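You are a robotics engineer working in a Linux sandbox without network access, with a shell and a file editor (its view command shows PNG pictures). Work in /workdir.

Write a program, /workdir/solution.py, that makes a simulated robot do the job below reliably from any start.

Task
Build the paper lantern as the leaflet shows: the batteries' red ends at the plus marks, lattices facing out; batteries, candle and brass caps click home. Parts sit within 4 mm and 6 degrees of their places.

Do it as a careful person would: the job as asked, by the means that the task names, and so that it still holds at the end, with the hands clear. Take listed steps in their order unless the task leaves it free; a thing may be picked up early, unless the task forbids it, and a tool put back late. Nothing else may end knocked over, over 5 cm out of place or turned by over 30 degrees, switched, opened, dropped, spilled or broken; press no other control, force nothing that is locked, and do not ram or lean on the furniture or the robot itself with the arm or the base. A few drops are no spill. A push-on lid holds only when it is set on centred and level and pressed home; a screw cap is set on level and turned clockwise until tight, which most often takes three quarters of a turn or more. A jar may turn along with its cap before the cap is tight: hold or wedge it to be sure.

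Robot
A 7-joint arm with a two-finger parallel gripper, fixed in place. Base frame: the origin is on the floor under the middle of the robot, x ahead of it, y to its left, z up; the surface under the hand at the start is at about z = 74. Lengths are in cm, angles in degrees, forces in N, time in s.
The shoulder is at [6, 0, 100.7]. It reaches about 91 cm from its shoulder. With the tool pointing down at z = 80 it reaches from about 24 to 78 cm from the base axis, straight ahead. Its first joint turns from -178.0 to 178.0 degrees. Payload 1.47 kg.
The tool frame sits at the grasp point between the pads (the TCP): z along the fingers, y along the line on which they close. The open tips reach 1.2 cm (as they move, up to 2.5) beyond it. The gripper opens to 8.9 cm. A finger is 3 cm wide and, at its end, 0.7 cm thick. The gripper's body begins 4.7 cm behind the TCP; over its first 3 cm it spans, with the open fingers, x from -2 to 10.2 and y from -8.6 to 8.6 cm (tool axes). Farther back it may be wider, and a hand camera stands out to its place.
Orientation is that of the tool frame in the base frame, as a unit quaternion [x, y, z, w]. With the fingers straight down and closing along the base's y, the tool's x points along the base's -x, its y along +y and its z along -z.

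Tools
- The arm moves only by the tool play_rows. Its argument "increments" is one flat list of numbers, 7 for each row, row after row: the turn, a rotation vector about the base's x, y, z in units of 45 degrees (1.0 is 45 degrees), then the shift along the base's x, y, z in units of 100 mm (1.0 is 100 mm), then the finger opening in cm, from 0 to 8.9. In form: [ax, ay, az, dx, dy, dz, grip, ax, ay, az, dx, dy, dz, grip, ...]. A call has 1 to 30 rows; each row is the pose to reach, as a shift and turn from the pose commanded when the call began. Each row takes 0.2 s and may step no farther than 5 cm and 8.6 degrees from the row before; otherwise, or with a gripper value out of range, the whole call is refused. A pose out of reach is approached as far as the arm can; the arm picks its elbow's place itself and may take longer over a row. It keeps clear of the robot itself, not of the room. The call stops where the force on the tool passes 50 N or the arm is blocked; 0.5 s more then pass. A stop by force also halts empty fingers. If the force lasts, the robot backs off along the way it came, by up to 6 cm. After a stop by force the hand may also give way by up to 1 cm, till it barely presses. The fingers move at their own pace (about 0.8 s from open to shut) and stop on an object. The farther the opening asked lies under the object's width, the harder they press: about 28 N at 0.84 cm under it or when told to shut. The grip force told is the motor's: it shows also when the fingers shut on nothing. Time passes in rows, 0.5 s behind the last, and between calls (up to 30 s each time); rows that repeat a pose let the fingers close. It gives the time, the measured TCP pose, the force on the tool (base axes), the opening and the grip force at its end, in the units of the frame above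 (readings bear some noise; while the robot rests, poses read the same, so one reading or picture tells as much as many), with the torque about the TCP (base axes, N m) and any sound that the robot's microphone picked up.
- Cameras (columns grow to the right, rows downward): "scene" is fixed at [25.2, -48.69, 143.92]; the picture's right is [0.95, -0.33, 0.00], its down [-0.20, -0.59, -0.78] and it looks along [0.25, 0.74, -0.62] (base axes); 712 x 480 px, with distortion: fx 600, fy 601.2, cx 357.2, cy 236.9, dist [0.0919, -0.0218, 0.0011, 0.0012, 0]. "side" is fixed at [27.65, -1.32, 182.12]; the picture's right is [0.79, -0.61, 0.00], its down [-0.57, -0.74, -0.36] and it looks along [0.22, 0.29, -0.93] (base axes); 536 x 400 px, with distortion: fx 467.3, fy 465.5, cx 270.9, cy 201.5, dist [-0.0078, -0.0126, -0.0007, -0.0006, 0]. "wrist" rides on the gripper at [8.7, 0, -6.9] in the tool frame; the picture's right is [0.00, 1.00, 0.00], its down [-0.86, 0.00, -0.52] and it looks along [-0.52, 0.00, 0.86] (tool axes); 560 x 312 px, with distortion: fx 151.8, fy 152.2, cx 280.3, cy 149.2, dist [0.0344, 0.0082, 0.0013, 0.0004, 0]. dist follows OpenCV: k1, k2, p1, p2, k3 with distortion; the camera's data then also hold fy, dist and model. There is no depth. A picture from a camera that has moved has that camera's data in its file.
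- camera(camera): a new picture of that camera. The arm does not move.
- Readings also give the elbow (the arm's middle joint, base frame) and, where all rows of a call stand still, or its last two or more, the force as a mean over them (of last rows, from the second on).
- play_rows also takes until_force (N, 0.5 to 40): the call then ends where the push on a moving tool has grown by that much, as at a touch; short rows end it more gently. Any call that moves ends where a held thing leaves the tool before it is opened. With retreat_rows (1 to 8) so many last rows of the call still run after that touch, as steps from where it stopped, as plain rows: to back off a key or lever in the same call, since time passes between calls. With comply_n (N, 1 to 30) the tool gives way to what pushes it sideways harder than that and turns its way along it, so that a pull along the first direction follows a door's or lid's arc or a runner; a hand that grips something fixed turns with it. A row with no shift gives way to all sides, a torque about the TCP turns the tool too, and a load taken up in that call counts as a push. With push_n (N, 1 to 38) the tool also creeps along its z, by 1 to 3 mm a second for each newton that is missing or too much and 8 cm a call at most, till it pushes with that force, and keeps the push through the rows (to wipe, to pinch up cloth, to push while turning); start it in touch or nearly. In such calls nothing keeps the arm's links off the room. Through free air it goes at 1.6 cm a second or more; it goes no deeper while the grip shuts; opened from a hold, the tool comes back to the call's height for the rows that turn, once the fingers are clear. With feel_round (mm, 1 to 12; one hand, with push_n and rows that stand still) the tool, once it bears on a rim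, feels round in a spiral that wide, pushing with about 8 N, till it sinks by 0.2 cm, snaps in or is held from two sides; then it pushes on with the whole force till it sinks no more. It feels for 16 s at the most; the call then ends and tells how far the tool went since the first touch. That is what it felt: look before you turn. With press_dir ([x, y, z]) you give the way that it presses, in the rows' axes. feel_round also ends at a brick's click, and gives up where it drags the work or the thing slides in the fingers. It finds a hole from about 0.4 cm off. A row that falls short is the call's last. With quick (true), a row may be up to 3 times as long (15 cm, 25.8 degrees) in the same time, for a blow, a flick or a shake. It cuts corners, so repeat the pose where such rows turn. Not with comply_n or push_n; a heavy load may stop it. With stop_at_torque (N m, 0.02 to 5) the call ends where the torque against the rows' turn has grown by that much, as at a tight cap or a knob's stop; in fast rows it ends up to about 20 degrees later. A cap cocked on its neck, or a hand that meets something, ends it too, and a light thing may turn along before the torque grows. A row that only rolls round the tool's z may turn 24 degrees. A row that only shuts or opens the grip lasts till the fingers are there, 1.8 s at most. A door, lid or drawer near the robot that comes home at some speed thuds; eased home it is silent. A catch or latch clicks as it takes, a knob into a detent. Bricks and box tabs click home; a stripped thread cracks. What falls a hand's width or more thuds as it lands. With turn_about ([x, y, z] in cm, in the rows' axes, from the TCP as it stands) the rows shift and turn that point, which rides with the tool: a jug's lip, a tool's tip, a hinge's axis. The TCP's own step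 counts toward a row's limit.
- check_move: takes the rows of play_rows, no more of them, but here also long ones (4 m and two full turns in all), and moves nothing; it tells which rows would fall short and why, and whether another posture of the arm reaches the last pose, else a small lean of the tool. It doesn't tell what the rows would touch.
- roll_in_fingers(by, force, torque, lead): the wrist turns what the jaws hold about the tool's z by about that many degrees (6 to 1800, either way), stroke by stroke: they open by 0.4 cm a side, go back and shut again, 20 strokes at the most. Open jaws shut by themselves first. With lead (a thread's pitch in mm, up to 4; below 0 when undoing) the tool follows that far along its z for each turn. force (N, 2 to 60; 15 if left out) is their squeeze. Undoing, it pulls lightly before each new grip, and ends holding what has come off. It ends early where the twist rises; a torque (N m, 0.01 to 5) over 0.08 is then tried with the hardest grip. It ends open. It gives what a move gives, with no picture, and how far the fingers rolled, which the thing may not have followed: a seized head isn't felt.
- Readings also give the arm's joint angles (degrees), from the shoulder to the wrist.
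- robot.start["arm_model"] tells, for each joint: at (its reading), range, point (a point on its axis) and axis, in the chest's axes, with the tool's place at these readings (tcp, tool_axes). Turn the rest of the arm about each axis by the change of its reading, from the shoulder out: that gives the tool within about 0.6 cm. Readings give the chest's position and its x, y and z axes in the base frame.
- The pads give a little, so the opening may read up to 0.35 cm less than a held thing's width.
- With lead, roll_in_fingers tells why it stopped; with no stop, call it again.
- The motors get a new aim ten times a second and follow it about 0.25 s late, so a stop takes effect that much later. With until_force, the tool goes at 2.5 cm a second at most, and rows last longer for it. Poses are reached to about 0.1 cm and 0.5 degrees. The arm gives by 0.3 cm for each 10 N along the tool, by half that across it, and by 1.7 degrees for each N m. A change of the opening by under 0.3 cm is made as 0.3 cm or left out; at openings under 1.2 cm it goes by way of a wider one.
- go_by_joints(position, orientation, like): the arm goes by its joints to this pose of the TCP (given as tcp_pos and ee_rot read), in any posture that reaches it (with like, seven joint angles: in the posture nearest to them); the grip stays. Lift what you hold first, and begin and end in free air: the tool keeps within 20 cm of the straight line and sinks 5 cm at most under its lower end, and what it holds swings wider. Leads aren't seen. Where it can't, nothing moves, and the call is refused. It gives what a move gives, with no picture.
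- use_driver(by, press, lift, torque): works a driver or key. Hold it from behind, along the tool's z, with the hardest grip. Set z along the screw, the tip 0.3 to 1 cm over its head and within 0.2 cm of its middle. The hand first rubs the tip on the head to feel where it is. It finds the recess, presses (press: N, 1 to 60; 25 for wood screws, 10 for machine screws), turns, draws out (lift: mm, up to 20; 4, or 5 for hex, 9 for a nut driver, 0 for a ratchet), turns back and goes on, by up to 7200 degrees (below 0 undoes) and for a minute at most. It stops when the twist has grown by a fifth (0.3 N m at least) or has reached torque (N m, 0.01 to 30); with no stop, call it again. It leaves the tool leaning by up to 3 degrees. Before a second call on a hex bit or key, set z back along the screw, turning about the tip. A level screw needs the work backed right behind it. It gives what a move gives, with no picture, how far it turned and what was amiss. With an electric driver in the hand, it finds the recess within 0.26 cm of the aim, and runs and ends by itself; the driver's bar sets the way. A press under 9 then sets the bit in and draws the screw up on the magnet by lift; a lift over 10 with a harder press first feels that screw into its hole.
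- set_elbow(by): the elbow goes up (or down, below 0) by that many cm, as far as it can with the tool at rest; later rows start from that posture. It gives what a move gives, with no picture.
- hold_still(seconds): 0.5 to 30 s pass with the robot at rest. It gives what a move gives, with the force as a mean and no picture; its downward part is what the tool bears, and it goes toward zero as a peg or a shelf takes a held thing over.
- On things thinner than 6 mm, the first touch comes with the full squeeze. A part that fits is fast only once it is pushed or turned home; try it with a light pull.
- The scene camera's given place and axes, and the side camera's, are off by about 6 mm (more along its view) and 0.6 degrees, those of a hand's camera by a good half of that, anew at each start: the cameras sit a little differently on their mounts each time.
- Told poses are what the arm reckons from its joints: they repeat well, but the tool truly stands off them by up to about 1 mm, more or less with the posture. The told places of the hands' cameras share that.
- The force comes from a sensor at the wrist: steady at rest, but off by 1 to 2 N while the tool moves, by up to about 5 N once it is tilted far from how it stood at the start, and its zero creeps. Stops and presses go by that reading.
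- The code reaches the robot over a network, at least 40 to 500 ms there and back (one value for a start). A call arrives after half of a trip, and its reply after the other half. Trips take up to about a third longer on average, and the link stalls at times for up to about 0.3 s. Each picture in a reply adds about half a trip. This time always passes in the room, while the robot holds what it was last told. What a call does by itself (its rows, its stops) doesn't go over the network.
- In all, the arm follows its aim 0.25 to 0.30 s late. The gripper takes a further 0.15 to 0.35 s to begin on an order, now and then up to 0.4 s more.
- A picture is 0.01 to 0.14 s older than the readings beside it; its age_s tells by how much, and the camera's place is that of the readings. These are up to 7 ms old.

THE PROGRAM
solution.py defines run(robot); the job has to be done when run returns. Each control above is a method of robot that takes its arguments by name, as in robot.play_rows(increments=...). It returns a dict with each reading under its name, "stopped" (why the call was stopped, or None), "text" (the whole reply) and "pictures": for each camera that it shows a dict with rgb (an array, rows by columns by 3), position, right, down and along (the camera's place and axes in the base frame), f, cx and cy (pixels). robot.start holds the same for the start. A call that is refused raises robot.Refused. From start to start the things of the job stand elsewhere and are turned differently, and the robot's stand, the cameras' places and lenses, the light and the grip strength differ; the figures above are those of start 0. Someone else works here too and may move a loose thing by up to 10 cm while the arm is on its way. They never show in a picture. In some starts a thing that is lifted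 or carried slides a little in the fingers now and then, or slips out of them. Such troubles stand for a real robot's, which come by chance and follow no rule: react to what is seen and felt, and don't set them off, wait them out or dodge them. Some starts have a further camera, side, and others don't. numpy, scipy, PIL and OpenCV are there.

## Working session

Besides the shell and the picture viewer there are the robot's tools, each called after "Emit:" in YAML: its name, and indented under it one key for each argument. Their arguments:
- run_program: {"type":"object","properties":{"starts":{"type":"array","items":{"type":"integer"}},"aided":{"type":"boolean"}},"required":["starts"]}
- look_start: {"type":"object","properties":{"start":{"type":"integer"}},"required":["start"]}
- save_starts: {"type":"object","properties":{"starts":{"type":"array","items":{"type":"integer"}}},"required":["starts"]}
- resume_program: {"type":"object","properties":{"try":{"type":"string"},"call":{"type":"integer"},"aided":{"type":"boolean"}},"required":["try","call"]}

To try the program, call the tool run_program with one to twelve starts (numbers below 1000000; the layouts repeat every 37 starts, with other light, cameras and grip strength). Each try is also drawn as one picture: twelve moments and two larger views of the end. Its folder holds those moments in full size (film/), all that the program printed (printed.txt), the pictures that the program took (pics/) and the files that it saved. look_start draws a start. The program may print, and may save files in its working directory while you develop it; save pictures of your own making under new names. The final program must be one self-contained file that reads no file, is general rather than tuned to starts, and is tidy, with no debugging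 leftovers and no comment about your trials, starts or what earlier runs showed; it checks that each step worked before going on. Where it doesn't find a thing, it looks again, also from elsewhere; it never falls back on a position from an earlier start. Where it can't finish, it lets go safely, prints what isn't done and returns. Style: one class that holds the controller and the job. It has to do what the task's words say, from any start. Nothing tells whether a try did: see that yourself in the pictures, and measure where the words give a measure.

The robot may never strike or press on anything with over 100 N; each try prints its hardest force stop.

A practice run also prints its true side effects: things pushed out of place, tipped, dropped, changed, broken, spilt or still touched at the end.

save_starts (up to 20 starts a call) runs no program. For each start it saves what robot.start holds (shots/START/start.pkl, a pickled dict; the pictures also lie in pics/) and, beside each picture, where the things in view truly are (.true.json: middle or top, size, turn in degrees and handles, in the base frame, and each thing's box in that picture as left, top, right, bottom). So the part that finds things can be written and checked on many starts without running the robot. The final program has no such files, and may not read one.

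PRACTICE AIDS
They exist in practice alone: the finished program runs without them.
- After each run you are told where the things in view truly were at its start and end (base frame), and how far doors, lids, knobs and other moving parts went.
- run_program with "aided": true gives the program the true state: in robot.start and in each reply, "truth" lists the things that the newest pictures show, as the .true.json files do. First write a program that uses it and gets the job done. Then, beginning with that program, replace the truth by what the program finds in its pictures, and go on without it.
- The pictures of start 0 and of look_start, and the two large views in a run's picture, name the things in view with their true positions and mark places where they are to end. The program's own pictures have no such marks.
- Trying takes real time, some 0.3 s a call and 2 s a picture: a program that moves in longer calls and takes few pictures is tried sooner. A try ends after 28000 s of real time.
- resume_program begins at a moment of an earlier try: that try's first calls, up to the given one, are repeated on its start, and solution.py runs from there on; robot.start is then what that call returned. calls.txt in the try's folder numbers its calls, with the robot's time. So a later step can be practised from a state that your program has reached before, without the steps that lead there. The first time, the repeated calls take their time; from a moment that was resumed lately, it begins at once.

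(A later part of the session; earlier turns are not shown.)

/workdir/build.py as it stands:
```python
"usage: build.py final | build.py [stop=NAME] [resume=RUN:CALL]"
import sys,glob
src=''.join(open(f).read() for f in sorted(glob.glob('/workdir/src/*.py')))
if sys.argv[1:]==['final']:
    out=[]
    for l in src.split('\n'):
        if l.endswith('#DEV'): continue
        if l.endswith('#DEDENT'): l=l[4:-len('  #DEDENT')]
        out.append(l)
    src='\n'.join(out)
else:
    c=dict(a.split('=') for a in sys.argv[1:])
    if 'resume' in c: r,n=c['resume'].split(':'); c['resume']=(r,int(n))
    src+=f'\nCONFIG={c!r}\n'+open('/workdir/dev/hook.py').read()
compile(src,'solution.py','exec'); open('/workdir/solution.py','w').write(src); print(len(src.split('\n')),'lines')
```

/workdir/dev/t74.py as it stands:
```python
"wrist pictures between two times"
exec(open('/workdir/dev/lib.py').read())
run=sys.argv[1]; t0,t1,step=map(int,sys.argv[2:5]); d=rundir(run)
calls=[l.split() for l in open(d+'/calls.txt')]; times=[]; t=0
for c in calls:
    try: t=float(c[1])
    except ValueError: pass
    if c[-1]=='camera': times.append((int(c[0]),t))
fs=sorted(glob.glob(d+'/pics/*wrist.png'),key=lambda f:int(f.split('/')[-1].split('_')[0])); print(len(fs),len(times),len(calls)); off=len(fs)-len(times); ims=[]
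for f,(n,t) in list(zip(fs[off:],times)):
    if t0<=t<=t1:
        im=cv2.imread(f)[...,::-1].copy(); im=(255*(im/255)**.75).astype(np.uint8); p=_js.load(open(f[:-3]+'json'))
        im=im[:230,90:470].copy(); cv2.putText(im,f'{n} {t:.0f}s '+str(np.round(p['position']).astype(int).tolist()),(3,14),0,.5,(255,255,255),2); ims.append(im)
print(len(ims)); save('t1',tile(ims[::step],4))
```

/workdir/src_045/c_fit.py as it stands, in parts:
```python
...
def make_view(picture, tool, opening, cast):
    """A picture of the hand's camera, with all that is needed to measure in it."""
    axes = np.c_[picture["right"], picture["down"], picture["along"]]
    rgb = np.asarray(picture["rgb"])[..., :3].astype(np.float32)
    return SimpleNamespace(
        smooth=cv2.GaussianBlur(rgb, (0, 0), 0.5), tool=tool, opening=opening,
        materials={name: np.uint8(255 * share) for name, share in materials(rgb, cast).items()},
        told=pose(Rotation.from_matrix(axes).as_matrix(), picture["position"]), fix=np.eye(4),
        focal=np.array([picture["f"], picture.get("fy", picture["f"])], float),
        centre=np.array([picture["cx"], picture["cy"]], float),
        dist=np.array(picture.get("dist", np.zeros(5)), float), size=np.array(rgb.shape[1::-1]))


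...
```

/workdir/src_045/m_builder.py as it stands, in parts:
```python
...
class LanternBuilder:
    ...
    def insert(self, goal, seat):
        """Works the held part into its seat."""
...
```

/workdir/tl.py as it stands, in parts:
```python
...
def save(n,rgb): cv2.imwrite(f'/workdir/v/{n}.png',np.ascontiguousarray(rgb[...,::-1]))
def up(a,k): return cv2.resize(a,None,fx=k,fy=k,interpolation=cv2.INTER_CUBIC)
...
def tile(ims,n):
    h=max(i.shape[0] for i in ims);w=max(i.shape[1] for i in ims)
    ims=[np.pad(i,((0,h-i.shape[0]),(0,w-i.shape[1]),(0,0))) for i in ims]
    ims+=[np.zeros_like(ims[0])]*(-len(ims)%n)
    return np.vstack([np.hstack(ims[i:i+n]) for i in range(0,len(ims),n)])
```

View /workdir/v/t1.png

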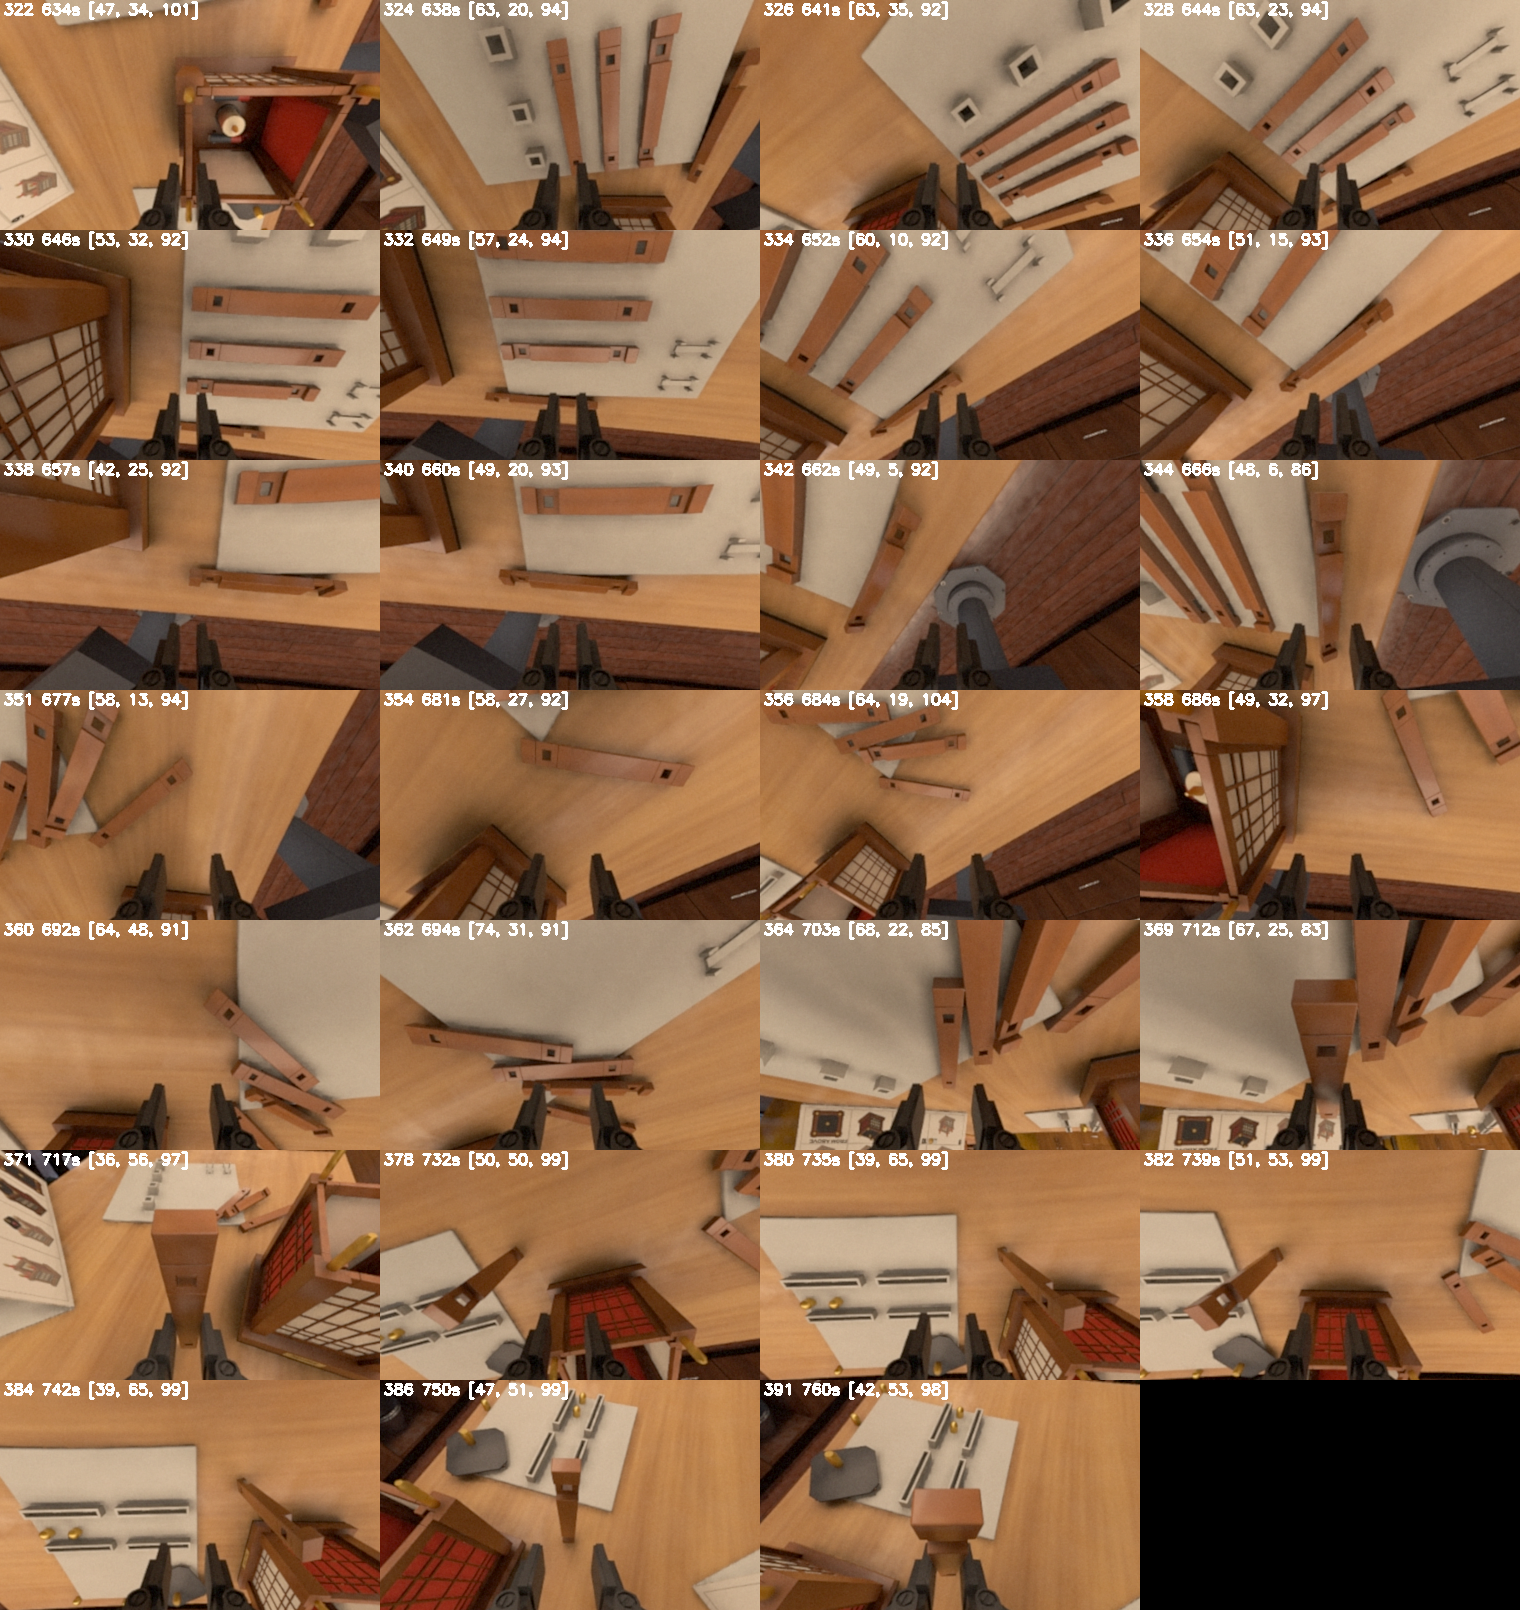

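```bash
cd /workdir && cat > solution.py <<'EOF'
def run(robot):
    print(robot.start["text"])
    robot.camera(camera="wrist"); robot.camera(camera="scene")
    w = robot.start["grip_width"]
    for g in (1.1,):
        r = robot.play_rows(increments=[0, 0, 0, 0, 0, 0, g] * 2)
        print(r["text"])
        robot.camera(camera="wrist"); robot.camera(camera="scene")
EOF
python dev/t74.py 045_start127 0 3000 100 >/dev/null; ls runs/045_start127/film
```

```text
00_0s.png
01_54s.png
02_127s.png
03_253s.png
04_398s.png
05_625s.png
06_860s.png
07_1072s.png
08_1323s.png
09_1810s.png
10_2226s.png
11_2767s.png
```

Emit:
resume_program:
  try: "045_start130"
  call: 346

```text
start 130: the program ran to its end; ended at 673 s after 5 calls; force stops 1, the hardest at 50 N; side effects: lantern rail0 is still touched; picture: runs/046_start130/film.png
truly, at the start (base frame, cm): lantern plinth middle [36.9, 36.2, 76.0], turned -138.0 degrees; grooved post middle [58.6, 32.4, 83.0], turned -40.0 degrees; grooved post middle [63.6, 28.2, 83.0], turned -40.0 degrees; grooved post middle [68.6, 24.1, 83.0], turned -40.0 degrees; grooved post middle [73.6, 19.9, 83.0], turned -40.0 degrees; cream lattice panel middle [12.4, 67.2, 80.7], turned -45.0 degrees; red lattice panel middle [22.6, 57.0, 80.7], turned -45.0 degrees; cream lattice panel middle [17.4, 72.1, 80.7], turned -45.0 degrees; red lattice panel middle [27.6, 62.0, 80.7], turned -45.0 degrees; top rail middle [43.7, 14.0, 75.1], turned 135.0 degrees; top rail middle [52.1, 17.8, 75.4], turned -40.0 degrees; top rail middle [55.3, 21.7, 75.4], turned -40.0 degrees; top rail middle [58.5, 25.5, 75.4], turned -40.0 degrees; lantern roof middle [15.4, 46.1, 77.1], turned -104.0 degrees; lantern battery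 middle [61.0, 1.5, 75.5], turned -78.0 degrees; lantern battery middle [64.2, 8.6, 75.9], turned -40.0 degrees
truly, at the end (base frame, cm): lantern plinth middle [36.9, 36.2, 76.0], turned -138.0 degrees; grooved post middle [37.4, 44.7, 83.0], turned -138.0 degrees; grooved post middle [45.4, 35.8, 83.0], turned 131.0 degrees; grooved post middle [36.5, 27.8, 83.0], turned 42.0 degrees; grooved post middle [28.5, 36.7, 83.0], turned -48.0 degrees; cream lattice panel middle [32.9, 40.7, 82.7], turned -138.0 degrees; red lattice panel middle [41.4, 40.3, 82.7], turned 132.0 degrees; cream lattice panel middle [40.9, 31.8, 82.7], turned 42.0 degrees; red lattice panel middle [32.5, 32.3, 82.7], turned -48.0 degrees; top rail middle [43.7, 14.0, 75.1], turned 137.0 degrees; top rail middle [52.2, 18.0, 75.4], turned -40.0 degrees; top rail middle [55.4, 21.8, 75.4], turned -40.0 degrees; top rail middle [58.6, 25.6, 75.4], turned -40.0 degrees; lantern roof middle [15.4, 46.1, 77.1], turned -104.0 degrees; lantern battery middle [34.8, 38.8, 77.9], turned -138.0 degrees; lantern battery middle [39.3, 33.8, 77.9], turned -138.0 degrees
time: 671.1
tcp_pos: [42.8, 14.33, 77.21]
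ee_rot: [0.921, -0.367, -0.019, -0.131]
ft_force: [0.0, -0.2, 0.4]
ft_torque: [0.0, -0.02, 0.0]
grip_width: 3.47
finger_force: 0.1
joint angles: [11.0, 6.8, 8.8, 149.2, 37.4, 19.4, 28.2]
elbow: [14.29, 2.38, 129.2]
joints allow a turn about the tool's z of: [150.0, -210.0]
chest position: [-0.0, 0.01, 100.71]
chest axes: [[1.0, 0.0, 0.0], [0.0, 1.0, 0.0], [0.0, 0.0, 1.0]]
time: 672.9
tcp_pos: [42.74, 14.19, 77.42]
ee_rot: [0.921, -0.366, -0.019, -0.129]
ft_force: [-2.7, -3.0, 1.9]
mean force: [-0.56, -0.68, 1.73]
ft_torque: [-0.09, -0.04, 0.13]
grip_width: 2.07
finger_force: 24.1
joint angles: [11.1, 6.2, 8.5, 149.4, 36.4, 19.8, 28.9]
elbow: [14.02, 2.4, 129.31]
joints allow a turn about the tool's z of: [150.0, -210.0]
chest position: [-0.01, 0.0, 100.71]
chest axes: [[1.0, 0.0, 0.0001], [0.0, 1.0, 0.0001], [-0.0001, -0.0001, 1.0]]
stops so far: 1, the hardest at 50 N
stopped in row 1: the force on the tool passed its limit at 50 N (the readings are from after the stop); the commanded pose is now the measured one
```

View /workdir/runs/045_start127/film.png

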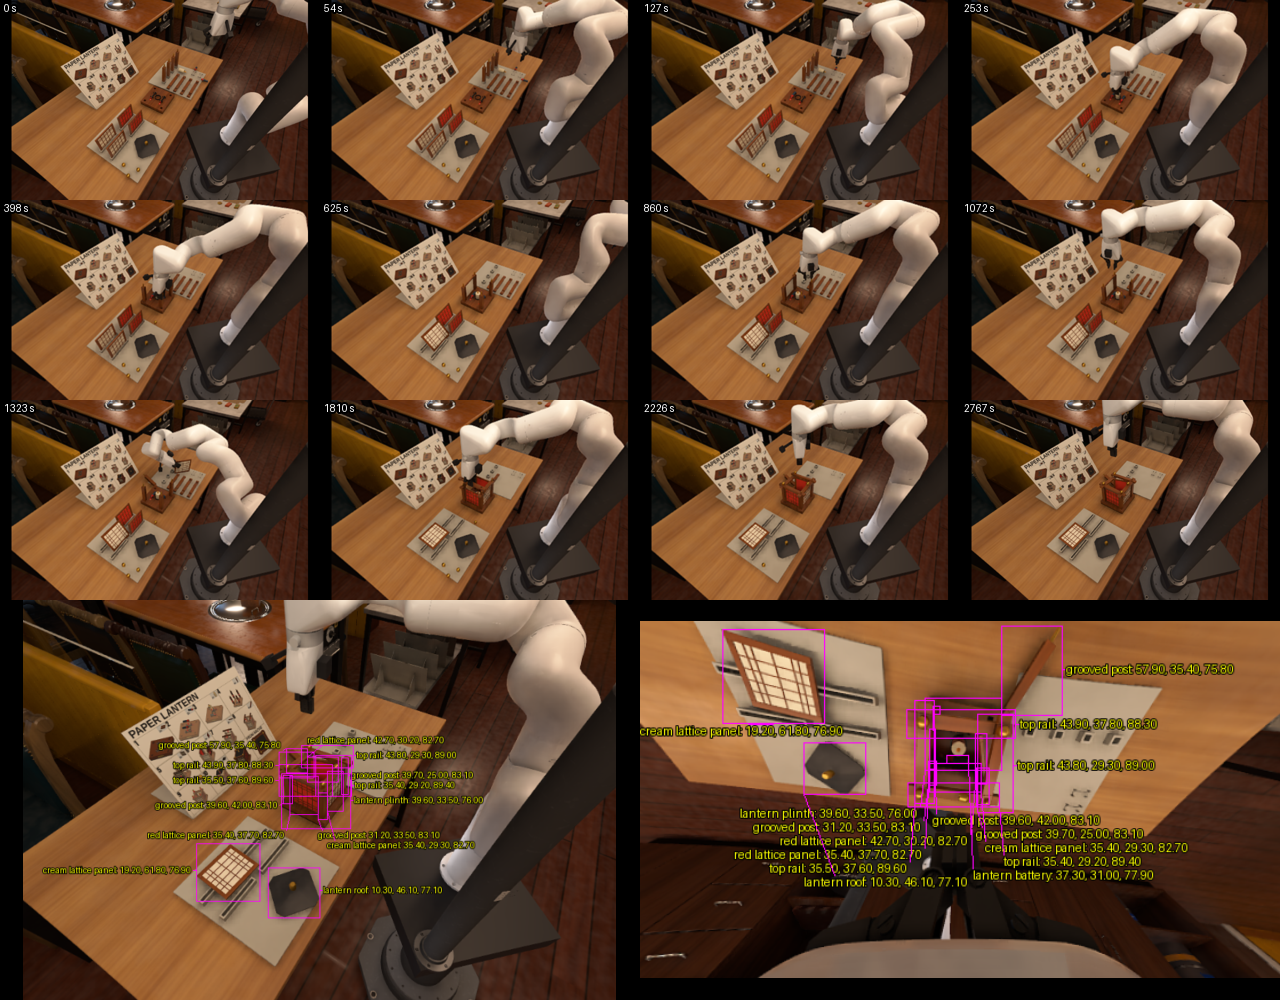

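```bash
cd /workdir && python build.py final && ls runs/046_start130/pics && python - <<'EOF'
import cv2,glob,numpy as np,sys
sys.path.insert(0,'/workdir')
from tl import save,up,tile
fs=sorted(glob.glob('runs/046_start130/pics/*wrist.png'))
ims=[up((255*(cv2.imread(f)[...,::-1][20:260,170:390]/255)**.6).astype(np.uint8),3) for f in fs[-2:]]
save('t1',tile(ims,2))
EOF
```

```text
2419 lines
392_wrist.json
392_wrist.png
393_scene.json
393_scene.png
395_wrist.json
395_wrist.png
396_scene.json
396_scene.png
```

View /workdir/v/t1.png

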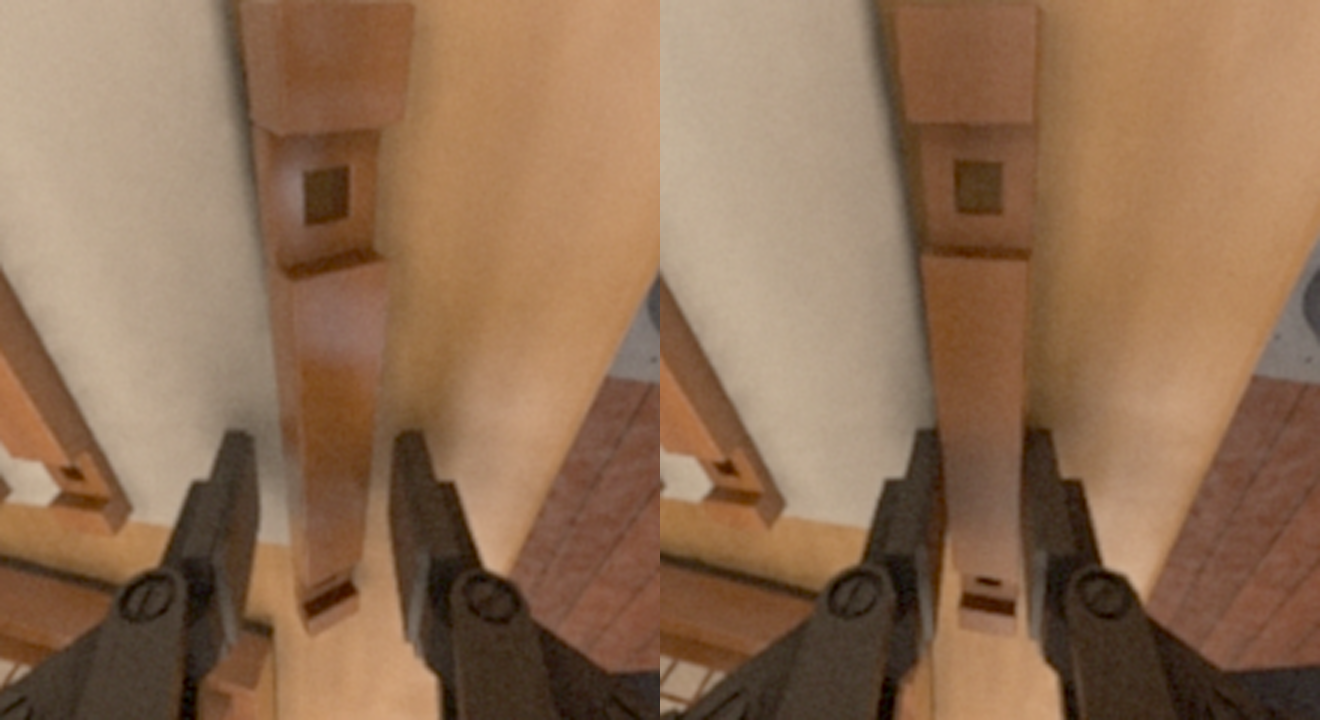

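```bash
cd /workdir && sed -n 1,330p src/e_plan.py
```

```text
# ---------------------------------------------------------------- reach and room

SHOULDER = np.array([6, 0, 100.7])
UPPER_ARM, FOREARM, WRIST_OFFSET, WRIST_RADIUS, HAND_LENGTH = 29.8, 35.1, 7.6, 7.0, 24.7


def dot(a, b):
    return (a * b).sum(-1)


def reach_to(points):
    """How far points are from the arm's axis."""
    return np.linalg.norm((points - SHOULDER)[..., :2], axis=-1)


def tilt_of(T):
    """How far the fingers are from pointing straight down."""
    return np.degrees(np.arccos(np.clip(-T[..., 2, 2], -1, 1)))


def wrist_of(T):
    """Where the forearm ends, counted from the shoulder."""
    along = T[..., :3, 2]
    out = T[..., :3, 3] - HAND_LENGTH * along - SHOULDER
    return out - WRIST_OFFSET * unit(out - dot(out, along)[..., None] * along)


def strain(T):
    """How awkward tool poses are for the arm with its elbow up and its wrist bent down; infinite if it can't."""
    along, wrist = T[..., :3, 2], wrist_of(T)
    span, level = np.linalg.norm(wrist, axis=-1), np.hypot(wrist[..., 0], wrist[..., 1])
    bend = np.arccos(np.clip((FOREARM ** 2 + span ** 2 - UPPER_ARM ** 2) / (2 * FOREARM * span), -1, 1))
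    dip = (np.arctan2(-wrist[..., 2], level) + bend + np.radians(12.75))[..., None]
    radial = unit(wrist * (1, 1, 0))
    forearm = np.cos(dip) * radial - np.sin(dip) * Z
    hinge = unit(np.cross(forearm, along))
    twist, flex, roll = (np.degrees(np.arccos(np.clip(dot(a, b), -1, 1)))
                         for a, b in ((hinge, np.cross(Z, radial)), (forearm, along), (-hinge, T[..., :3, 1])))
    cost = roll / 250 + ramp(roll, 120, 160) + ramp(span, 60, 64) + ramp(flex, 30, 14) + 1.5 * ramp(twist, 45, 85)
    possible = (span < 64) & (level > 14) & (flex > 14) & (flex < 160) & (twist < 85) & (roll < 160)
    return np.where(possible, cost, np.inf)


def lean_cost(tilt):
    """The price of working with the fingers that far from upright."""
    return np.where(tilt < 62, tilt / 30 + 2 * ramp(tilt, 42, 62), np.inf)


def to_polar(T):
    """Azimuth, radius and height about the arm's axis, the fingers' swing (two numbers) and their twist."""
    offset = T[:3, 3] - SHOULDER
    local = turn(Z, -bearing(offset)) @ T
    swing = unit(np.cross(-Z, local[:3, 2])) * tilt_of(T)
    upright = nudge(np.r_[0, 0, 0, -swing]) @ local
    return np.r_[bearing(offset), np.hypot(*offset[:2]), T[2, 3], swing[:2], bearing(upright[:3, 0])]


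def from_polar(p):
    swung = nudge(np.r_[p[1], 0, p[2], p[3], p[4], 0]) @ hand_pose((0, 0, 0), p[5])
    return shift(*SHOULDER[:2]) @ turn(Z, p[0]) @ swung


def polar_leg(a, b, step=4.0, turn_step=7.5):
    """The poses after a, up to b, on the way round the arm's axis."""
    d = b - a
    length = np.linalg.norm([np.radians(d[0]) * max(a[1], b[1]), d[1], d[2]])
    angle = np.hypot(abs(d[0] + d[5]) + abs(d[0]) * tilt_of(from_polar(b)) / 60, np.hypot(d[3], d[4]))
    count = int(max(length / step, angle / turn_step)) + 1
    return [from_polar(a + d * k / count) for k in range(1, count + 1)]


def straight_leg(A, B, step, turn_step=7.5):
    length, angle = apart(A, B)
    count = int(max(length / step, angle / turn_step)) + 1
    return [blend(A, B, k / count) for k in range(1, count + 1)]


def raised(p, height):
    """A polar pose taken up to a height and drawn in as far as the arm's reach asks."""
    q = np.r_[p[:2], max(p[2], height), p[3:]]
    for inward in np.arange(0, 30, 1.5):
        trial = q - (0, inward, 0, 0, 0, 0)
        if np.isfinite(strain(from_polar(trial * (1, 1, 1, 1, 1, 0)))):
            return trial
    return q


def room_of(things, slack=0.0):
    """The things as obstacles: points on their edges, and their larger solids. slack narrows the hand's berth."""
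    points, bodies = [np.zeros((1, 3))], []
    for item in things:
        for body in getattr(item.model, "room", item.model.solids):
            points.append(apply(item.pose, body.skin))
            if body.radius > 1.4:
                bodies.append(placed(item.pose, body))
    return SimpleNamespace(points=np.vstack(points), bodies=bodies, slack=slack)


def hand_load(opening, model=None, grip=None):
    """What moves with the tool, as solids, their place on the tool and the extra berth that they need."""
    solids = hand_solids(opening)
    load = [(solids[:4], np.eye(4), 0.0), (solids[4:] + HAND_CAMERA, np.eye(4), 0.4)]
    return load + ([(model.solids, grip, 0.0)] if model is not None else [])


def gap(T, load, room, enough=2.0):
    """About how far the load at a tool pose stays from the table and the obstacles."""
    least = enough
    if tilt_of(T) > 25:
        least = min(least, np.linalg.norm(room.points - SHOULDER - wrist_of(T), axis=1).min() - WRIST_RADIUS)
    for solids, place, berth in load:
        frame, berth = T @ place, berth - room.slack
        skin = apply(frame, np.vstack([body.skin for body in solids]))
        low, high = skin.min(0) - least - berth, skin.max(0) + least + berth
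        least = min(least, skin[:, 2].min() - TABLE - berth)
        points = apply(inverse(frame), room.points[((room.points > low) & (room.points < high)).all(1)])
        for body in solids if len(points) else ():
            near = points[dot(points - body.middle, points - body.middle) < (body.radius + least + berth) ** 2]
            if len(near):
                least = min(least, -depth_in(body, near).max() - berth)
        for body in room.bodies:
            if (body.middle > low - body.radius).all() and (body.middle < high + body.radius).all():
                least = min(least, -depth_in(body, skin).max() - berth)
        if least < 0:
            break
    return least


def drawn_back(p, distance):
    """A polar pose drawn back along the fingers."""
    q = to_polar(from_polar(p) @ shift(z=-distance))
    return np.r_[q[:5], q[5] + 360 * round((p[5] - q[5]) / 360)]


def route(start, goal, load, room):
    """Rows between two polar poses, over what stands between them and out from under what overhangs them, or None."""
    ends = np.array([gap(from_polar(p), load, room) - 0.1 for p in (start, goal)])
    for back_out, back_in, (berth, most) in itertools.product((0, 6), (0, 6), ((1.2, 1.0), (0.6, 0.1))):
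        first, last = drawn_back(start, back_out), drawn_back(goal, back_in)
        leaving, arriving = np.minimum(ends, most)
        for height in np.r_[0, np.arange(min(first[2], last[2]) + 3, 122, 3)]:
            vias = [start, first, raised(first, height), raised(last, height), last, goal]
            legs = [(a, b, need) for a, b, need in zip(vias, vias[1:], (leaving, leaving, berth, arriving, arriving))
                    if np.abs(a - b).max() > 1e-3]
            if all(gap(T, load, room) >= need for a, b, need in legs for T in polar_leg(a, b, 2.0)):
                return [T for a, b, _ in legs for T in polar_leg(a, b) + [from_polar(b)]] or [from_polar(goal)]
    return None


# Heading and pitch of the hand, and how far to the side the camera looks.
OUTLOOKS = spots(range(-135, 136, 15), (-15, 0, 15, 30, 45, 60), (0, -25, 25))
OUTLOOK_TURNS = np.array([hand_pose((0, 0, 0), heading, pitch) for heading, pitch, _ in OUTLOOKS])
OUTLOOK_SIGHTS = np.array([SIGHT * np.cos(a) + Y * np.sin(a) for a in np.radians(OUTLOOKS[:, 2])])


def vantage(point, distance, current, load, things, twist=None, earlier=()):
    """A tool pose from which the camera has a good look at a point, from another side than the earlier views."""
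    room = room_of(things)
    screens = [(item.model.solids, item.pose) for item in things
               if np.linalg.norm(middle_of(item) - point) > 2 and item.model.radius > 4]
    turns = turn(Z, bearing(point - SHOULDER)) @ OUTLOOK_TURNS
    sights = np.einsum("nij,nj->ni", turns[:, :3, :3], OUTLOOK_SIGHTS)
    costs = np.abs(OUTLOOKS[:, 1]) / 50 + np.abs(OUTLOOKS[:, 2]) / 150 + ramp(sights[:, 2], -0.75, -0.5)
    if twist is None:
        costs += np.arccos(np.clip((np.einsum("nij,ij->n", turns[:, :3, :3], current[:3, :3]) - 1) / 2, -1, 1)) / 2.5
    else:
        costs += np.abs(OUTLOOKS[:, 0] - twist) / 30
    for view in earlier:
        alike = sights @ unit(point - view.told[:3, 3])
        costs += 2.5 * ramp(alike, 0.74, 0.97) + 3 * ramp(alike, 0.97, 0.995)
    extras = np.array([0, 3, 7, 12, 18])
    poses = np.repeat(turns[:, None], len(extras), 1)
    eyes = point - (distance + extras)[:, None] * sights[:, None]
    poses[..., :3, 3] = eyes - (turns[:, :3, :3] @ CAMERA_PLACE)[:, None]
    costs, poses, best = (costs[:, None] + extras / 6 + strain(poses)).ravel(), poses.reshape(-1, 4, 4), (np.inf, None)
    for k in np.argsort(costs)[:600]:
        if costs[k] < best[0] and gap(poses[k], load, room) > 1.5:
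            hidden = hidden_from(apply(poses[k], CAMERA_PLACE), point + spots([-1, 1], [-1, 1], [0.5]), screens).mean()
            best = min(best, (costs[k] + 3 * hidden, poses[k]), key=lambda choice: choice[0])
    return best[1]


# ---------------------------------------------------------------- grasps

# The least clearance, how much the fingers open to let go, and the height at which a part waits over its place.
LEAST_GAP, RELEASE, HOVER = 0.1, 0.7, 3.0
# Where on the pads a part may be held: aside from their middle, and short of the best depth.
PAD_PLACES = np.array([(aside, short) for aside in (0, -0.6, 0.6, -1.1, 1.1, -1.9, 1.9, -3, 3)
                       for short in (0, 0.15, 0.35, 0.6, 0.8, 1.4)])


def hand_axes(item, manner):
    """The turns of the tool, in a thing's frame, in which it may be taken in this manner."""
    up = item.pose[2, :3]
    standing = manner.axes is None and abs(up[2]) > 0.85
    if manner.axes is None:
        first = 0 if standing else bearing(np.cross(up, Z))
        slants = {manner.slant, -manner.slant}
        axes = [(turn(Z, first + angle) @ turn(Y, slant))[:3, 0]
                for slant in slants for angle in range(0, 360, 45 if slant else 15)]
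    else:
        axes = [side * axis for axis in manner.axes for side in (1, -1)]
    for axis in axes:
        start = unit(up - (up @ axis) * axis) if manner.slant or abs(axis[2]) > 0.9 else unit(Z - axis[2] * axis)
        for pitch in np.arange(0, 360, 7.5 if abs(up @ axis) < 0.72 else 360):
            along = -turn(axis, pitch)[:3, :3] @ start
            if up @ along < (-0.8 if standing else -0.42) and abs(up @ axis) < 0.72:
                yield np.c_[np.cross(axis, along), axis, along]


def has_fallen(item):
    return item.model in PANELS and item.pose[2, 2] < 0.95


def scoops(item):
    """Grasps, with their manners, that take a fallen panel by an edge or a corner, the fingers slanted to it."""
    face, up = spots(np.arange(-5.45, 5.5, 10.9 / 44), [0], np.arange(0, 11.9, 11.8 / 48)), item.pose[2, :3]
    for pitch, aside, lap in spots(range(-60, 61, 15), np.arange(-6, 6.1), (0.9, 1.4, 2, 2.8)):
        frame = shift(z=5.9) @ turn(Y, pitch + 180) @ shift(aside)
        strip = apply(inverse(frame), face)
        strip = strip[np.abs(strip[:, 0]) < 1.5]
        if len(strip):
            frame = frame @ shift(z=strip[:, 2].min() + lap / 2)
            contacts = face[(np.abs(apply(inverse(frame), face)) < (1.5, 1, lap / 2)).all(1)]
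            for slant in range(0, 41, 8) if len(contacts) > 25 else ():
                T = frame @ turn(X, slant * np.sign(up @ frame[:3, 1]))
                width, cost = 1.1 + lap * np.sin(np.radians(slant)), 1 + slant / 15 + 100 / len(contacts)
                manner = way([Y], width, frame[:3, 3], 0, contacts, 0, cost, thinnest=0.6)
                T = T @ shift(0, 0.25 * np.sign(up @ T[:3, 1]), lap / 2 - tip_reach(width))
                fingers = np.vstack([body.corners for body in hand_solids(width)[:2]])
                if up @ T[:3, 2] < -0.47 and apply(item.pose @ T, fingers)[:, 2].min() > TABLE + 0.35:
                    yield from ((T @ turn(Z, roll), manner) for roll in (0, 180))


def distrust(item, tools):
    """The price of tool poses like those at which the thing has given trouble."""
    distances = [np.linalg.norm((tools - T)[..., :3, :] * (8, 8, 8, 1), axis=(-2, -1)) for T in item.shunned]
    return sum(3 * ramp(distance, 6, 2) for distance in distances)


def placing_cost(item, tools, rise):
    """The price of letting a thing go at these tool poses and rising from there."""
    return np.maximum(strain(tools), strain(moved(tools, rise * Z))) + distrust(item, tools)


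def pick_options(item, held=None):
    """The grasps that the arm can reach: tool poses in the thing's frame, their manners and their costs."""
    if held:
        return inverse(held.grip)[None], [held.manner], np.zeros(1)
    floor = max(TABLE, apply(item.pose, item.model.corners)[:, 2].min() - 0.4)
    grasps, manners, costs = [], [], []
    for manner in WAYS[item.model.name]:
        tip = tip_reach(manner.width)
        fingers = np.vstack([body.corners for body in hand_solids(manner.width)[:2]])
        aside, short = PAD_PLACES[PAD_PLACES[:, 1] < manner.depth + 0.25].T
        on_pad = np.c_[aside, 0 * aside, tip - manner.depth + short]
        for R in hand_axes(item, manner):
            contacts = ((manner.contacts - manner.anchor) @ R)[None] + on_pad[:, None]
            behind = tip - contacts[..., 2]
            touching = ((np.abs(contacts[..., 0]) < 1.36) & (behind > 0.17) & (behind < 3)).sum(1)
            places = manner.anchor - on_pad @ R.T
            lowest = apply(item.pose, places)[:, 2] + (fingers @ (item.pose[2, :3] @ R)).min()
            for k in np.flatnonzero((touching >= manner.least) & (lowest > floor + LEAST_GAP)):
                grasps.append(pose(R, places[k]))
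                manners.append(manner)
                costs.append(manner.cost + 0.45 * abs(aside[k]) + 1.5 * short[k] + manner.least / touching[k])
    for grasp, manner in scoops(item) if has_fallen(item) else ():
        grasps.append(grasp)
        manners.append(manner)
        costs.append(manner.cost)
    grasps = np.array(grasps).reshape(-1, 4, 4)
    tools = item.pose @ grasps
    strains = [strain(T) for T in (tools, tools @ shift(z=-6), moved(tools, (lift_of(item) + 1.5) * Z))]
    costs = costs + lean_cost(tilt_of(tools)) + np.max(strains, axis=0) + distrust(item, tools)
    keep = np.flatnonzero(np.isfinite(costs))
    return grasps[keep], [manners[k] for k in keep], costs[keep]


def lift_of(item):
    return 7 if has_fallen(item) else LIFT.get(item.model.name, 2.2)


def standoff(item, tool):
    """The pose from which the open fingers go straight to a grasp."""
    top = apply(inverse(tool) @ item.pose, item.model.corners)[:, 2].min()
    return tool @ shift(z=-np.clip(3.7 - top, 3, 7))


def straightened(grip, manner):
    """How a part lies in the tool's frame once the pads have closed on it."""
    if manner.slant:
        return grip
    closing = grip[1, :3]
    axes = [unit(closing * (1, 1, 0))] if manner.axes is None else [s * axis for axis in manner.axes for s in (1, -1)]
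    axis = grip[:3, :3] @ max(axes, key=lambda other: other @ closing)
    anchor = apply(grip, manner.anchor)
    return shift(anchor[0], 0, anchor[2]) @ turn(np.cross(axis, Y), angle_between(axis, Y)) @ shift(*-anchor) @ grip


def least_gap(poses, room):
    least = 0.6
    for T, opening in poses:
        if least >= LEAST_GAP:
            least = min(least, gap(T, hand_load(opening), room, least))
    return least


def pick_gap(item, tool, width, room):
    """The room that the hand has for a pick, and how far it should open."""
    closed = least_gap([(tool, width), (moved(tool, lift_of(item) * Z), width)], room)
    if closed < LEAST_GAP or gap(tool, [(HAND_BODY + HAND_CAMERA, np.eye(4), 0)], room_of([item])) < LEAST_GAP:
        return 0, width
    before = standoff(item, tool)
    for opening in (width + 1.8, width + 1.2, width + 0.7):
        least = min(closed, least_gap([(blend(tool, before, share), opening) for share in (0, 0.4, 1)], room))
        if least >= min(closed, 0.3) - 0.03:
            break
    return least, opening


def place_gap(tool, width, rise, room):
    leaving = [(moved(tool, share * rise * Z), width + RELEASE) for share in (0, 0.5, 1)]
    return least_gap([(tool, width)] + leaving, room)


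def cheapest(item, grasps, manners, totals, placing, room, held):
    """Goes through a table of costs (grasp by goal) and yields the plans that have room, the best first.
```

```bash
cd /workdir && sed -n 330,520p src/e_plan.py; grep -l "passed its limit" runs/0[2-4]*/calls.log | tr '\n' ' '; grep -h "passed its limit" runs/0[3-4]*/calls.log | cut -c1-60,150-330 | head -20
```

```text
    placing(g, k) gives the rest of a plan, or None. A tight pick costs more with each failure.
    """
    picks, waiting = {}, []
    order = np.argsort(totals, axis=None)[:np.isfinite(totals).sum()]
    for g, k in zip(*np.unravel_index(order[:20000], totals.shape)):
        while waiting and waiting[0].cost <= totals[g, k] + 0.15:
            yield waiting.pop(0)
        if g not in picks:
            picks[g] = (1, None) if held else pick_gap(item, item.pose @ grasps[g], manners[g].width, room)
        plan = placing(g, k) if picks[g][0] >= LEAST_GAP else None
        if plan is not None:
            plan.grasp, plan.manner, plan.opening = grasps[g], manners[g], picks[g][1]
            tight = np.maximum(0, 0.25 - np.array([picks[g][0], plan.gap]))
            plan.cost = totals[g, k] + tight @ (3 * max(1, item.failures) ** 2, 3)
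            waiting = sorted(waiting + [plan], key=lambda other: other.cost)
    yield from waiting


def seat_plans(item, seats, plinth, room, held=None):
    """Plans that take a thing straight to one of the seats; posts fill the far seats first."""
    grasps, manners, costs = pick_options(item, held)
    exact = [k for k in np.argsort(costs) if not manners[k].cost][:2000]
    grasps, manners, costs = grasps[exact], [manners[k] for k in exact], costs[exact]
    goals = [(seat, seat.pose @ turn(Z, k * 360 / item.model.twins)) for seat in seats for k in range(item.model.twins)]
    places = np.array([plinth.pose @ T for _, T in goals])[None] @ grasps[:, None]
    rise, gaps = seats[0].entry + HOVER, {}
    totals, upright = np.full(places.shape[:2], np.inf), tilt_of(places) < 55
    tools = places[upright]
    totals[upright] = 2 * lean_cost(tilt_of(tools)) + placing_cost(item, tools, rise)
    reach = np.array([reach_to(apply(plinth.pose, T[:3, 3])) for _, T in goals])
    totals += 0.15 * (reach.max() - reach) * (item.model is POST)

    def placing(g, k):
        key = tuple(np.round(places[g, k, :3].ravel(), 2))
        if key not in gaps:
            gaps[key] = place_gap(places[g, k], manners[g].width, rise, room) if len(gaps) < 1500 else 0
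        if gaps[key] >= LEAST_GAP:
            return SimpleNamespace(place=places[g, k], rise=rise, gap=gaps[key], seat=goals[k][0], goal=goals[k][1])

    return cheapest(item, grasps, manners, totals + costs[:, None], placing, room, held)


def free_spots(item, things, table):
    """Level places on the table or a mat with room round them for the thing, the handiest first."""
    others = [other for other in things if other is not item]
    points = np.vstack([apply(other.pose, body.skin) for other in others
                        for body in getattr(other.model, "room", other.model.solids)])
    tree, tall = cKDTree(points[:, :2]), cKDTree(points[points[:, 2] > 80, :2])
    grid = spots(np.arange(0, 75, 2), np.arange(-60, 75, 2), [0])
    grid[:, 2] = ground_height(grid, [other for other in others if is_mat(other)])
    radius = reach_to(grid)
    inland = np.array([cv2.pointPolygonTest(table, tuple(p), True) - 1 for p in grid[:, :2]])
    clear = np.minimum(tree.query(grid[:, :2])[0], inland) * (inland > item.model.radius)
    for other in others:
        for body in getattr(other.model, "room", other.model.solids[:0 if is_mat(other) else None]):
            clear[depth_in(body, apply(inverse(other.pose), grid + 0.5 * Z)) > 0] = -1
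    cost = (np.abs(radius - 45) / 10 - np.minimum(clear - item.model.radius, 4) / 2
            - np.minimum(tall.query(grid[:, :2])[0], 16) / 8 - np.minimum(inland, 15) / 10
            + np.linalg.norm(grid - middle_of(item), axis=1) / 25)
    usable = (clear > min(item.model.radius, 3) + 0.8) & (radius > 30) & (radius < 66)
    chosen = []
    for k in np.argsort(cost):
        if usable[k] and all(np.linalg.norm(grid[k] - spot) > 5 for spot in chosen):
            chosen.append(grid[k])
    return np.array(chosen[:10]).reshape(-1, 3)


def spot_plans(item, up, places, room, held=None):
    """Plans that set a thing down at one of the places, with this axis of it up.

    Without an axis it is laid on its side, its top away from the robot.
    """
    grasps, manners, costs = pick_options(item, held)
    model, on_side = item.model, up is None
    holds = np.reshape([inverse(straightened(inverse(grasp), manner)) if model in PANELS else grasp
                        for grasp, manner in zip(grasps, manners)], (-1, 4, 4))
    ups = unit(-holds[:, :3, 2] * (1, 1, 0)) if on_side else np.tile(up, (len(holds), 1))
    tilts = np.degrees(np.arccos(np.clip(-dot(ups, holds[:, :3, 2]), -1, 1)))
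    most = RIGHTS_ITSELF.get(model.name, 0) if on_side or not up[0] else 0
    leans = np.minimum(np.array([0, 0.5, 1]) * most, tilts[:, None])
    totals = costs[:, None] + 1.2 * lean_cost(tilts[:, None] - leans) + leans / 30
    stands = np.array([flat(*place, heading) for place in places for heading in range(0, 360, 30)]).reshape(-1, 4, 4)
    dislike, outward = np.arange(len(stands)) // 12 * 0.15, unit((stands[:, :3, 3] - SHOULDER) * (1, 1, 0))
    dislike += 1.5 * on_side * ramp(reach_to(stands[:, :3, 3]), 52, 66)
    taken = cKDTree(room.points[:, :2])

    def placing(g, k):
        u = holds[g, :3, :3].T @ ups[g]
        hinge = unit(np.cross(u, -Z) + 1e-6 * Y)
        tool = hand_pose((0, 0, 0), 0) @ turn(hinge, tilts[g] - leans[g, k])
        part = tool @ inverse(holds[g])
        tool = moved(tool, -np.r_[apply(part, model.middle)[:2], apply(part, model.corners)[:, 2].min()])
        short = LEAST_GAP - gap(moved(tool, TABLE * Z), hand_load(manners[g].width + RELEASE), room_of([]))
        if short > (0.7 if held else 0):
            return None
        tool = moved(tool, (short + 0.02) * (short > 0) * Z)
        lie = tool @ turn(hinge, leans[g, k]) @ inverse(holds[g])
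        lies = stands @ moved(lie, -np.r_[apply(lie, model.middle)[:2], apply(lie, model.corners)[:, 2].min()])
        cost = placing_cost(item, stands @ tool, HOVER) + dislike
        cost -= dot(lies[:, :3, 2], outward) * (on_side and model is not BATTERY)
        free = (s for s in np.argsort(cost)[:np.isfinite(cost).sum()]
                if taken.query(apply(lies[s], model.points[::4])[:, :2])[0].min() > 0.8)
        for s in itertools.islice(free, 20):
            left = place_gap(stands[s] @ tool, manners[g].width, HOVER, room)
            if left >= LEAST_GAP:
                dislike[s] += 1
                dislike[s // 12 * 12:][:12] += 0.8
                return SimpleNamespace(place=stands[s] @ tool, rise=HOVER, gap=left, seat=None, goal=lies[s])

    return cheapest(item, grasps, manners, totals, placing, room, held)


def best_plan(item, seats, plinth, things, table, held=None, slack=0.0):
    """The best plan for a part: straight to a seat, or else to a place where it can be taken better.

    Without seats, any free place will do. A fallen post is first stood up, to show which way its grooves face.
    """
    model, room = item.model, room_of([other for other in things if other is not item], slack)
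    fallen = model is POST and (held.origin if held else item.pose)[2, 2] < 0.9
    direct = next(seat_plans(item, seats, plinth, room, held), None) if seats and not fallen else None
    racked = model is POST and item.carrier is not None and bool(seats)
    if direct is not None and (racked or direct.cost < 6 + 3 * item.moves):
        return direct
    places = free_spots(item, things, table)

    def outlook(plan, up):
        """What it will cost to go on from where a plan leaves the part."""
        there, wanted, halfway = thing(model, plan.goal), seats[0].pose[2, :3], up is None or bool(up[0])
        after = next(seat_plans(there, seats, plinth, room), None) if up is not None or model is not POST else None
        if after or model is BATTERY:
            return after.cost if after else 30
        onward = [wanted] if halfway else [X, -X] if up @ wanted < 0 else []
        after = next((plan for axis in onward for plan in spot_plans(there, axis, places, room)), None)
        return 16 - 8 * halfway + after.cost if after else 30 + halfway

    choices = [(direct.cost, direct)] if direct else []
    for up in RESTS.get(model.name, [Z]):
        laid_down = up is None and model is not BATTERY
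        for plan in itertools.islice(spot_plans(item, up, places, room, held), 12 if seats else 1):
            ahead = outlook(plan, up) if seats else 0
            if ahead < 30 or item.moves < 5 and not racked:
                choices.append((1 + 0.3 * plan.cost + ahead + 3 * item.moves * laid_down, plan))
            if ahead < 4 + 11 * laid_down:
                break
        if choices and min(cost for cost, _ in choices) < 7:
            break
    return min(choices, key=lambda choice: choice[0])[1] if choices else None


# Heading, pitch and sideways lean of the shut fingers when they push a part along x.
PUSH_TURNS = np.array([hand_pose((0, 0, 0), heading, pitch) @ turn(X, lean) for heading, pitch, lean
                       in spots(range(0, 360, 30), (0, -20, 20), (0, -12, 12, -24, 24, -36, 36))])


def push_starts(item, course):
    """The tool poses, the handiest first, from which the shut fingers push a part along the x of a level frame."""
    part, starts = apply(inverse(course) @ item.pose, item.model.corners), []
    for T in PUSH_TURNS:
        fingers = apply(T, np.vstack([body.skin for body in hand_solids(0)[:4]]))
        height = fingers[:, 2] - fingers[:, 2].min()
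        tip, front = fingers[height < 0.5].mean(0), fingers[height < np.ptp(part[:, 2]), 0].max()
        behind = part[:, 0].min() - front - 0.3, -tip[1], part[:, 2].min() + 0.25 - fingers[:, 2].min()
        starts += [course @ moved(T, behind + aside * Y) for aside in (0, -0.4, 0.4)]
    starts = np.array(starts)
    costs = lean_cost(tilt_of(starts)) + placing_cost(item, starts, HOVER) + np.arange(len(starts)) % 3 / 4
    return starts[np.argsort(costs)[:np.isfinite(costs).sum()]]


def push_plan(item, seats, plinth, things, table):
    """A tool pose and a shift by which the shut fingers push a part to where it can be taken; None if there is none."""
    model, others = item.model, [other for other in things if other is not item]
    room, whole_room = room_of(others), room_of(things)

    def leeway(by):
        return gap(moved(item.pose, by + 0.3 * Z), [(model.solids, np.eye(4), 0)], room, 0.1)

    def inland(course):
        return cv2.pointPolygonTest(table, tuple(apply(course, 15 * X)[:2]), True)

    courses = [plan_under(item, others) @ turn(Z, yaw) for yaw in range(0, 360, 90 if model.radius > 4 else 15)]
    for distance, course in itertools.product((3.5, 7, 10), sorted(courses, key=inland, reverse=True)):
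        shifts = np.arange(0, distance + 0.1, 0.5)[:, None] * course[:3, 0]
        if inland(course) > 0 and min(map(leeway, shifts)) > leeway(shifts[0]) - 0.1:
            free = (T for T in push_starts(item, course) if np.isfinite(strain(moved(T, shifts[-1])))
                    and least_gap([(moved(T, by), 0) for by in shifts[::2]], room) > LEAST_GAP
                    and least_gap([(T @ shift(z=-back), 0) for back in (2, 4, 6)], whole_room) > LEAST_GAP)
            start, there = next(free, None), thing(model, moved(item.pose, shifts[-1]))
            if start is not None and best_plan(there, seats, plinth, others, table):
                return start, shifts[-1]
    return None
runs/022_start15/calls.log runs/022_start3/calls.log runs/026_start33/calls.log runs/036_start93/calls.log runs/038_start54/calls.log 408 778.8 play_rows 2r g1.1  [42.8, 14.21, 77.41] F [-0.5, 1.47, 0.92, 1.36] | stops so far: 1, the hardest at 50 N | stopped in row 1: the force on the tool passed its limit at 50 N (the readings are from after the stop); the commanded pose
460 1046.6 play_rows 2r g1.1  [39.41, -55.38, 77.65] F [0.5,0.49, -1.04, 1.53] | stops so far: 1, the hardest at 50 N | stopped in row 1: the force on the tool passed its limit at 50 N (the readings are from after the stop); the commanded po
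```

```bash
cd /workdir && python dev/t74.py 045_start127 385 620 2 && awk '$2>380 && $2<500' runs/045_start127/calls.txt | tr '\n' ';' | sed 's/ s play_rows//g; s/ s camera/c/g'
```

```text
399 398 1295
42
197 380.8;198 381.0c;199 386.1;200 386.2c;201 388.5;202 390.5;203 391.3;204 392.2;205 394.4;206 395.3;207 396.2;208 398.3;209 399.2;210 400.0;211 402.5;212 403.4;213 404.3;214 407.1;215 411.0;216 412.4;217 414.3;218 414.5c;219 417.9;220 418.1c;221 421.6;222 421.7c;223 422.9;224 427.0;225 428.6;226 430.3;227 430.5c;228 435.8;229 438.7;230 438.8c;231 440.8;232 443.7;233 444.6;234 447.2;235 451.3;236 456.8;237 459.8;238 461.2;239 463.1;240 463.3c;241 467.4;242 467.5c;243 471.6;244 473.9;245 474.1c;246 475.2;247 479.3;248 480.9;249 482.6;250 482.8c;251 486.3;252 488.8 s go_by_joints;253 490.1;254 490.2c;255 494.4;256 494.6c;257 498.6;258 498.8c;
```

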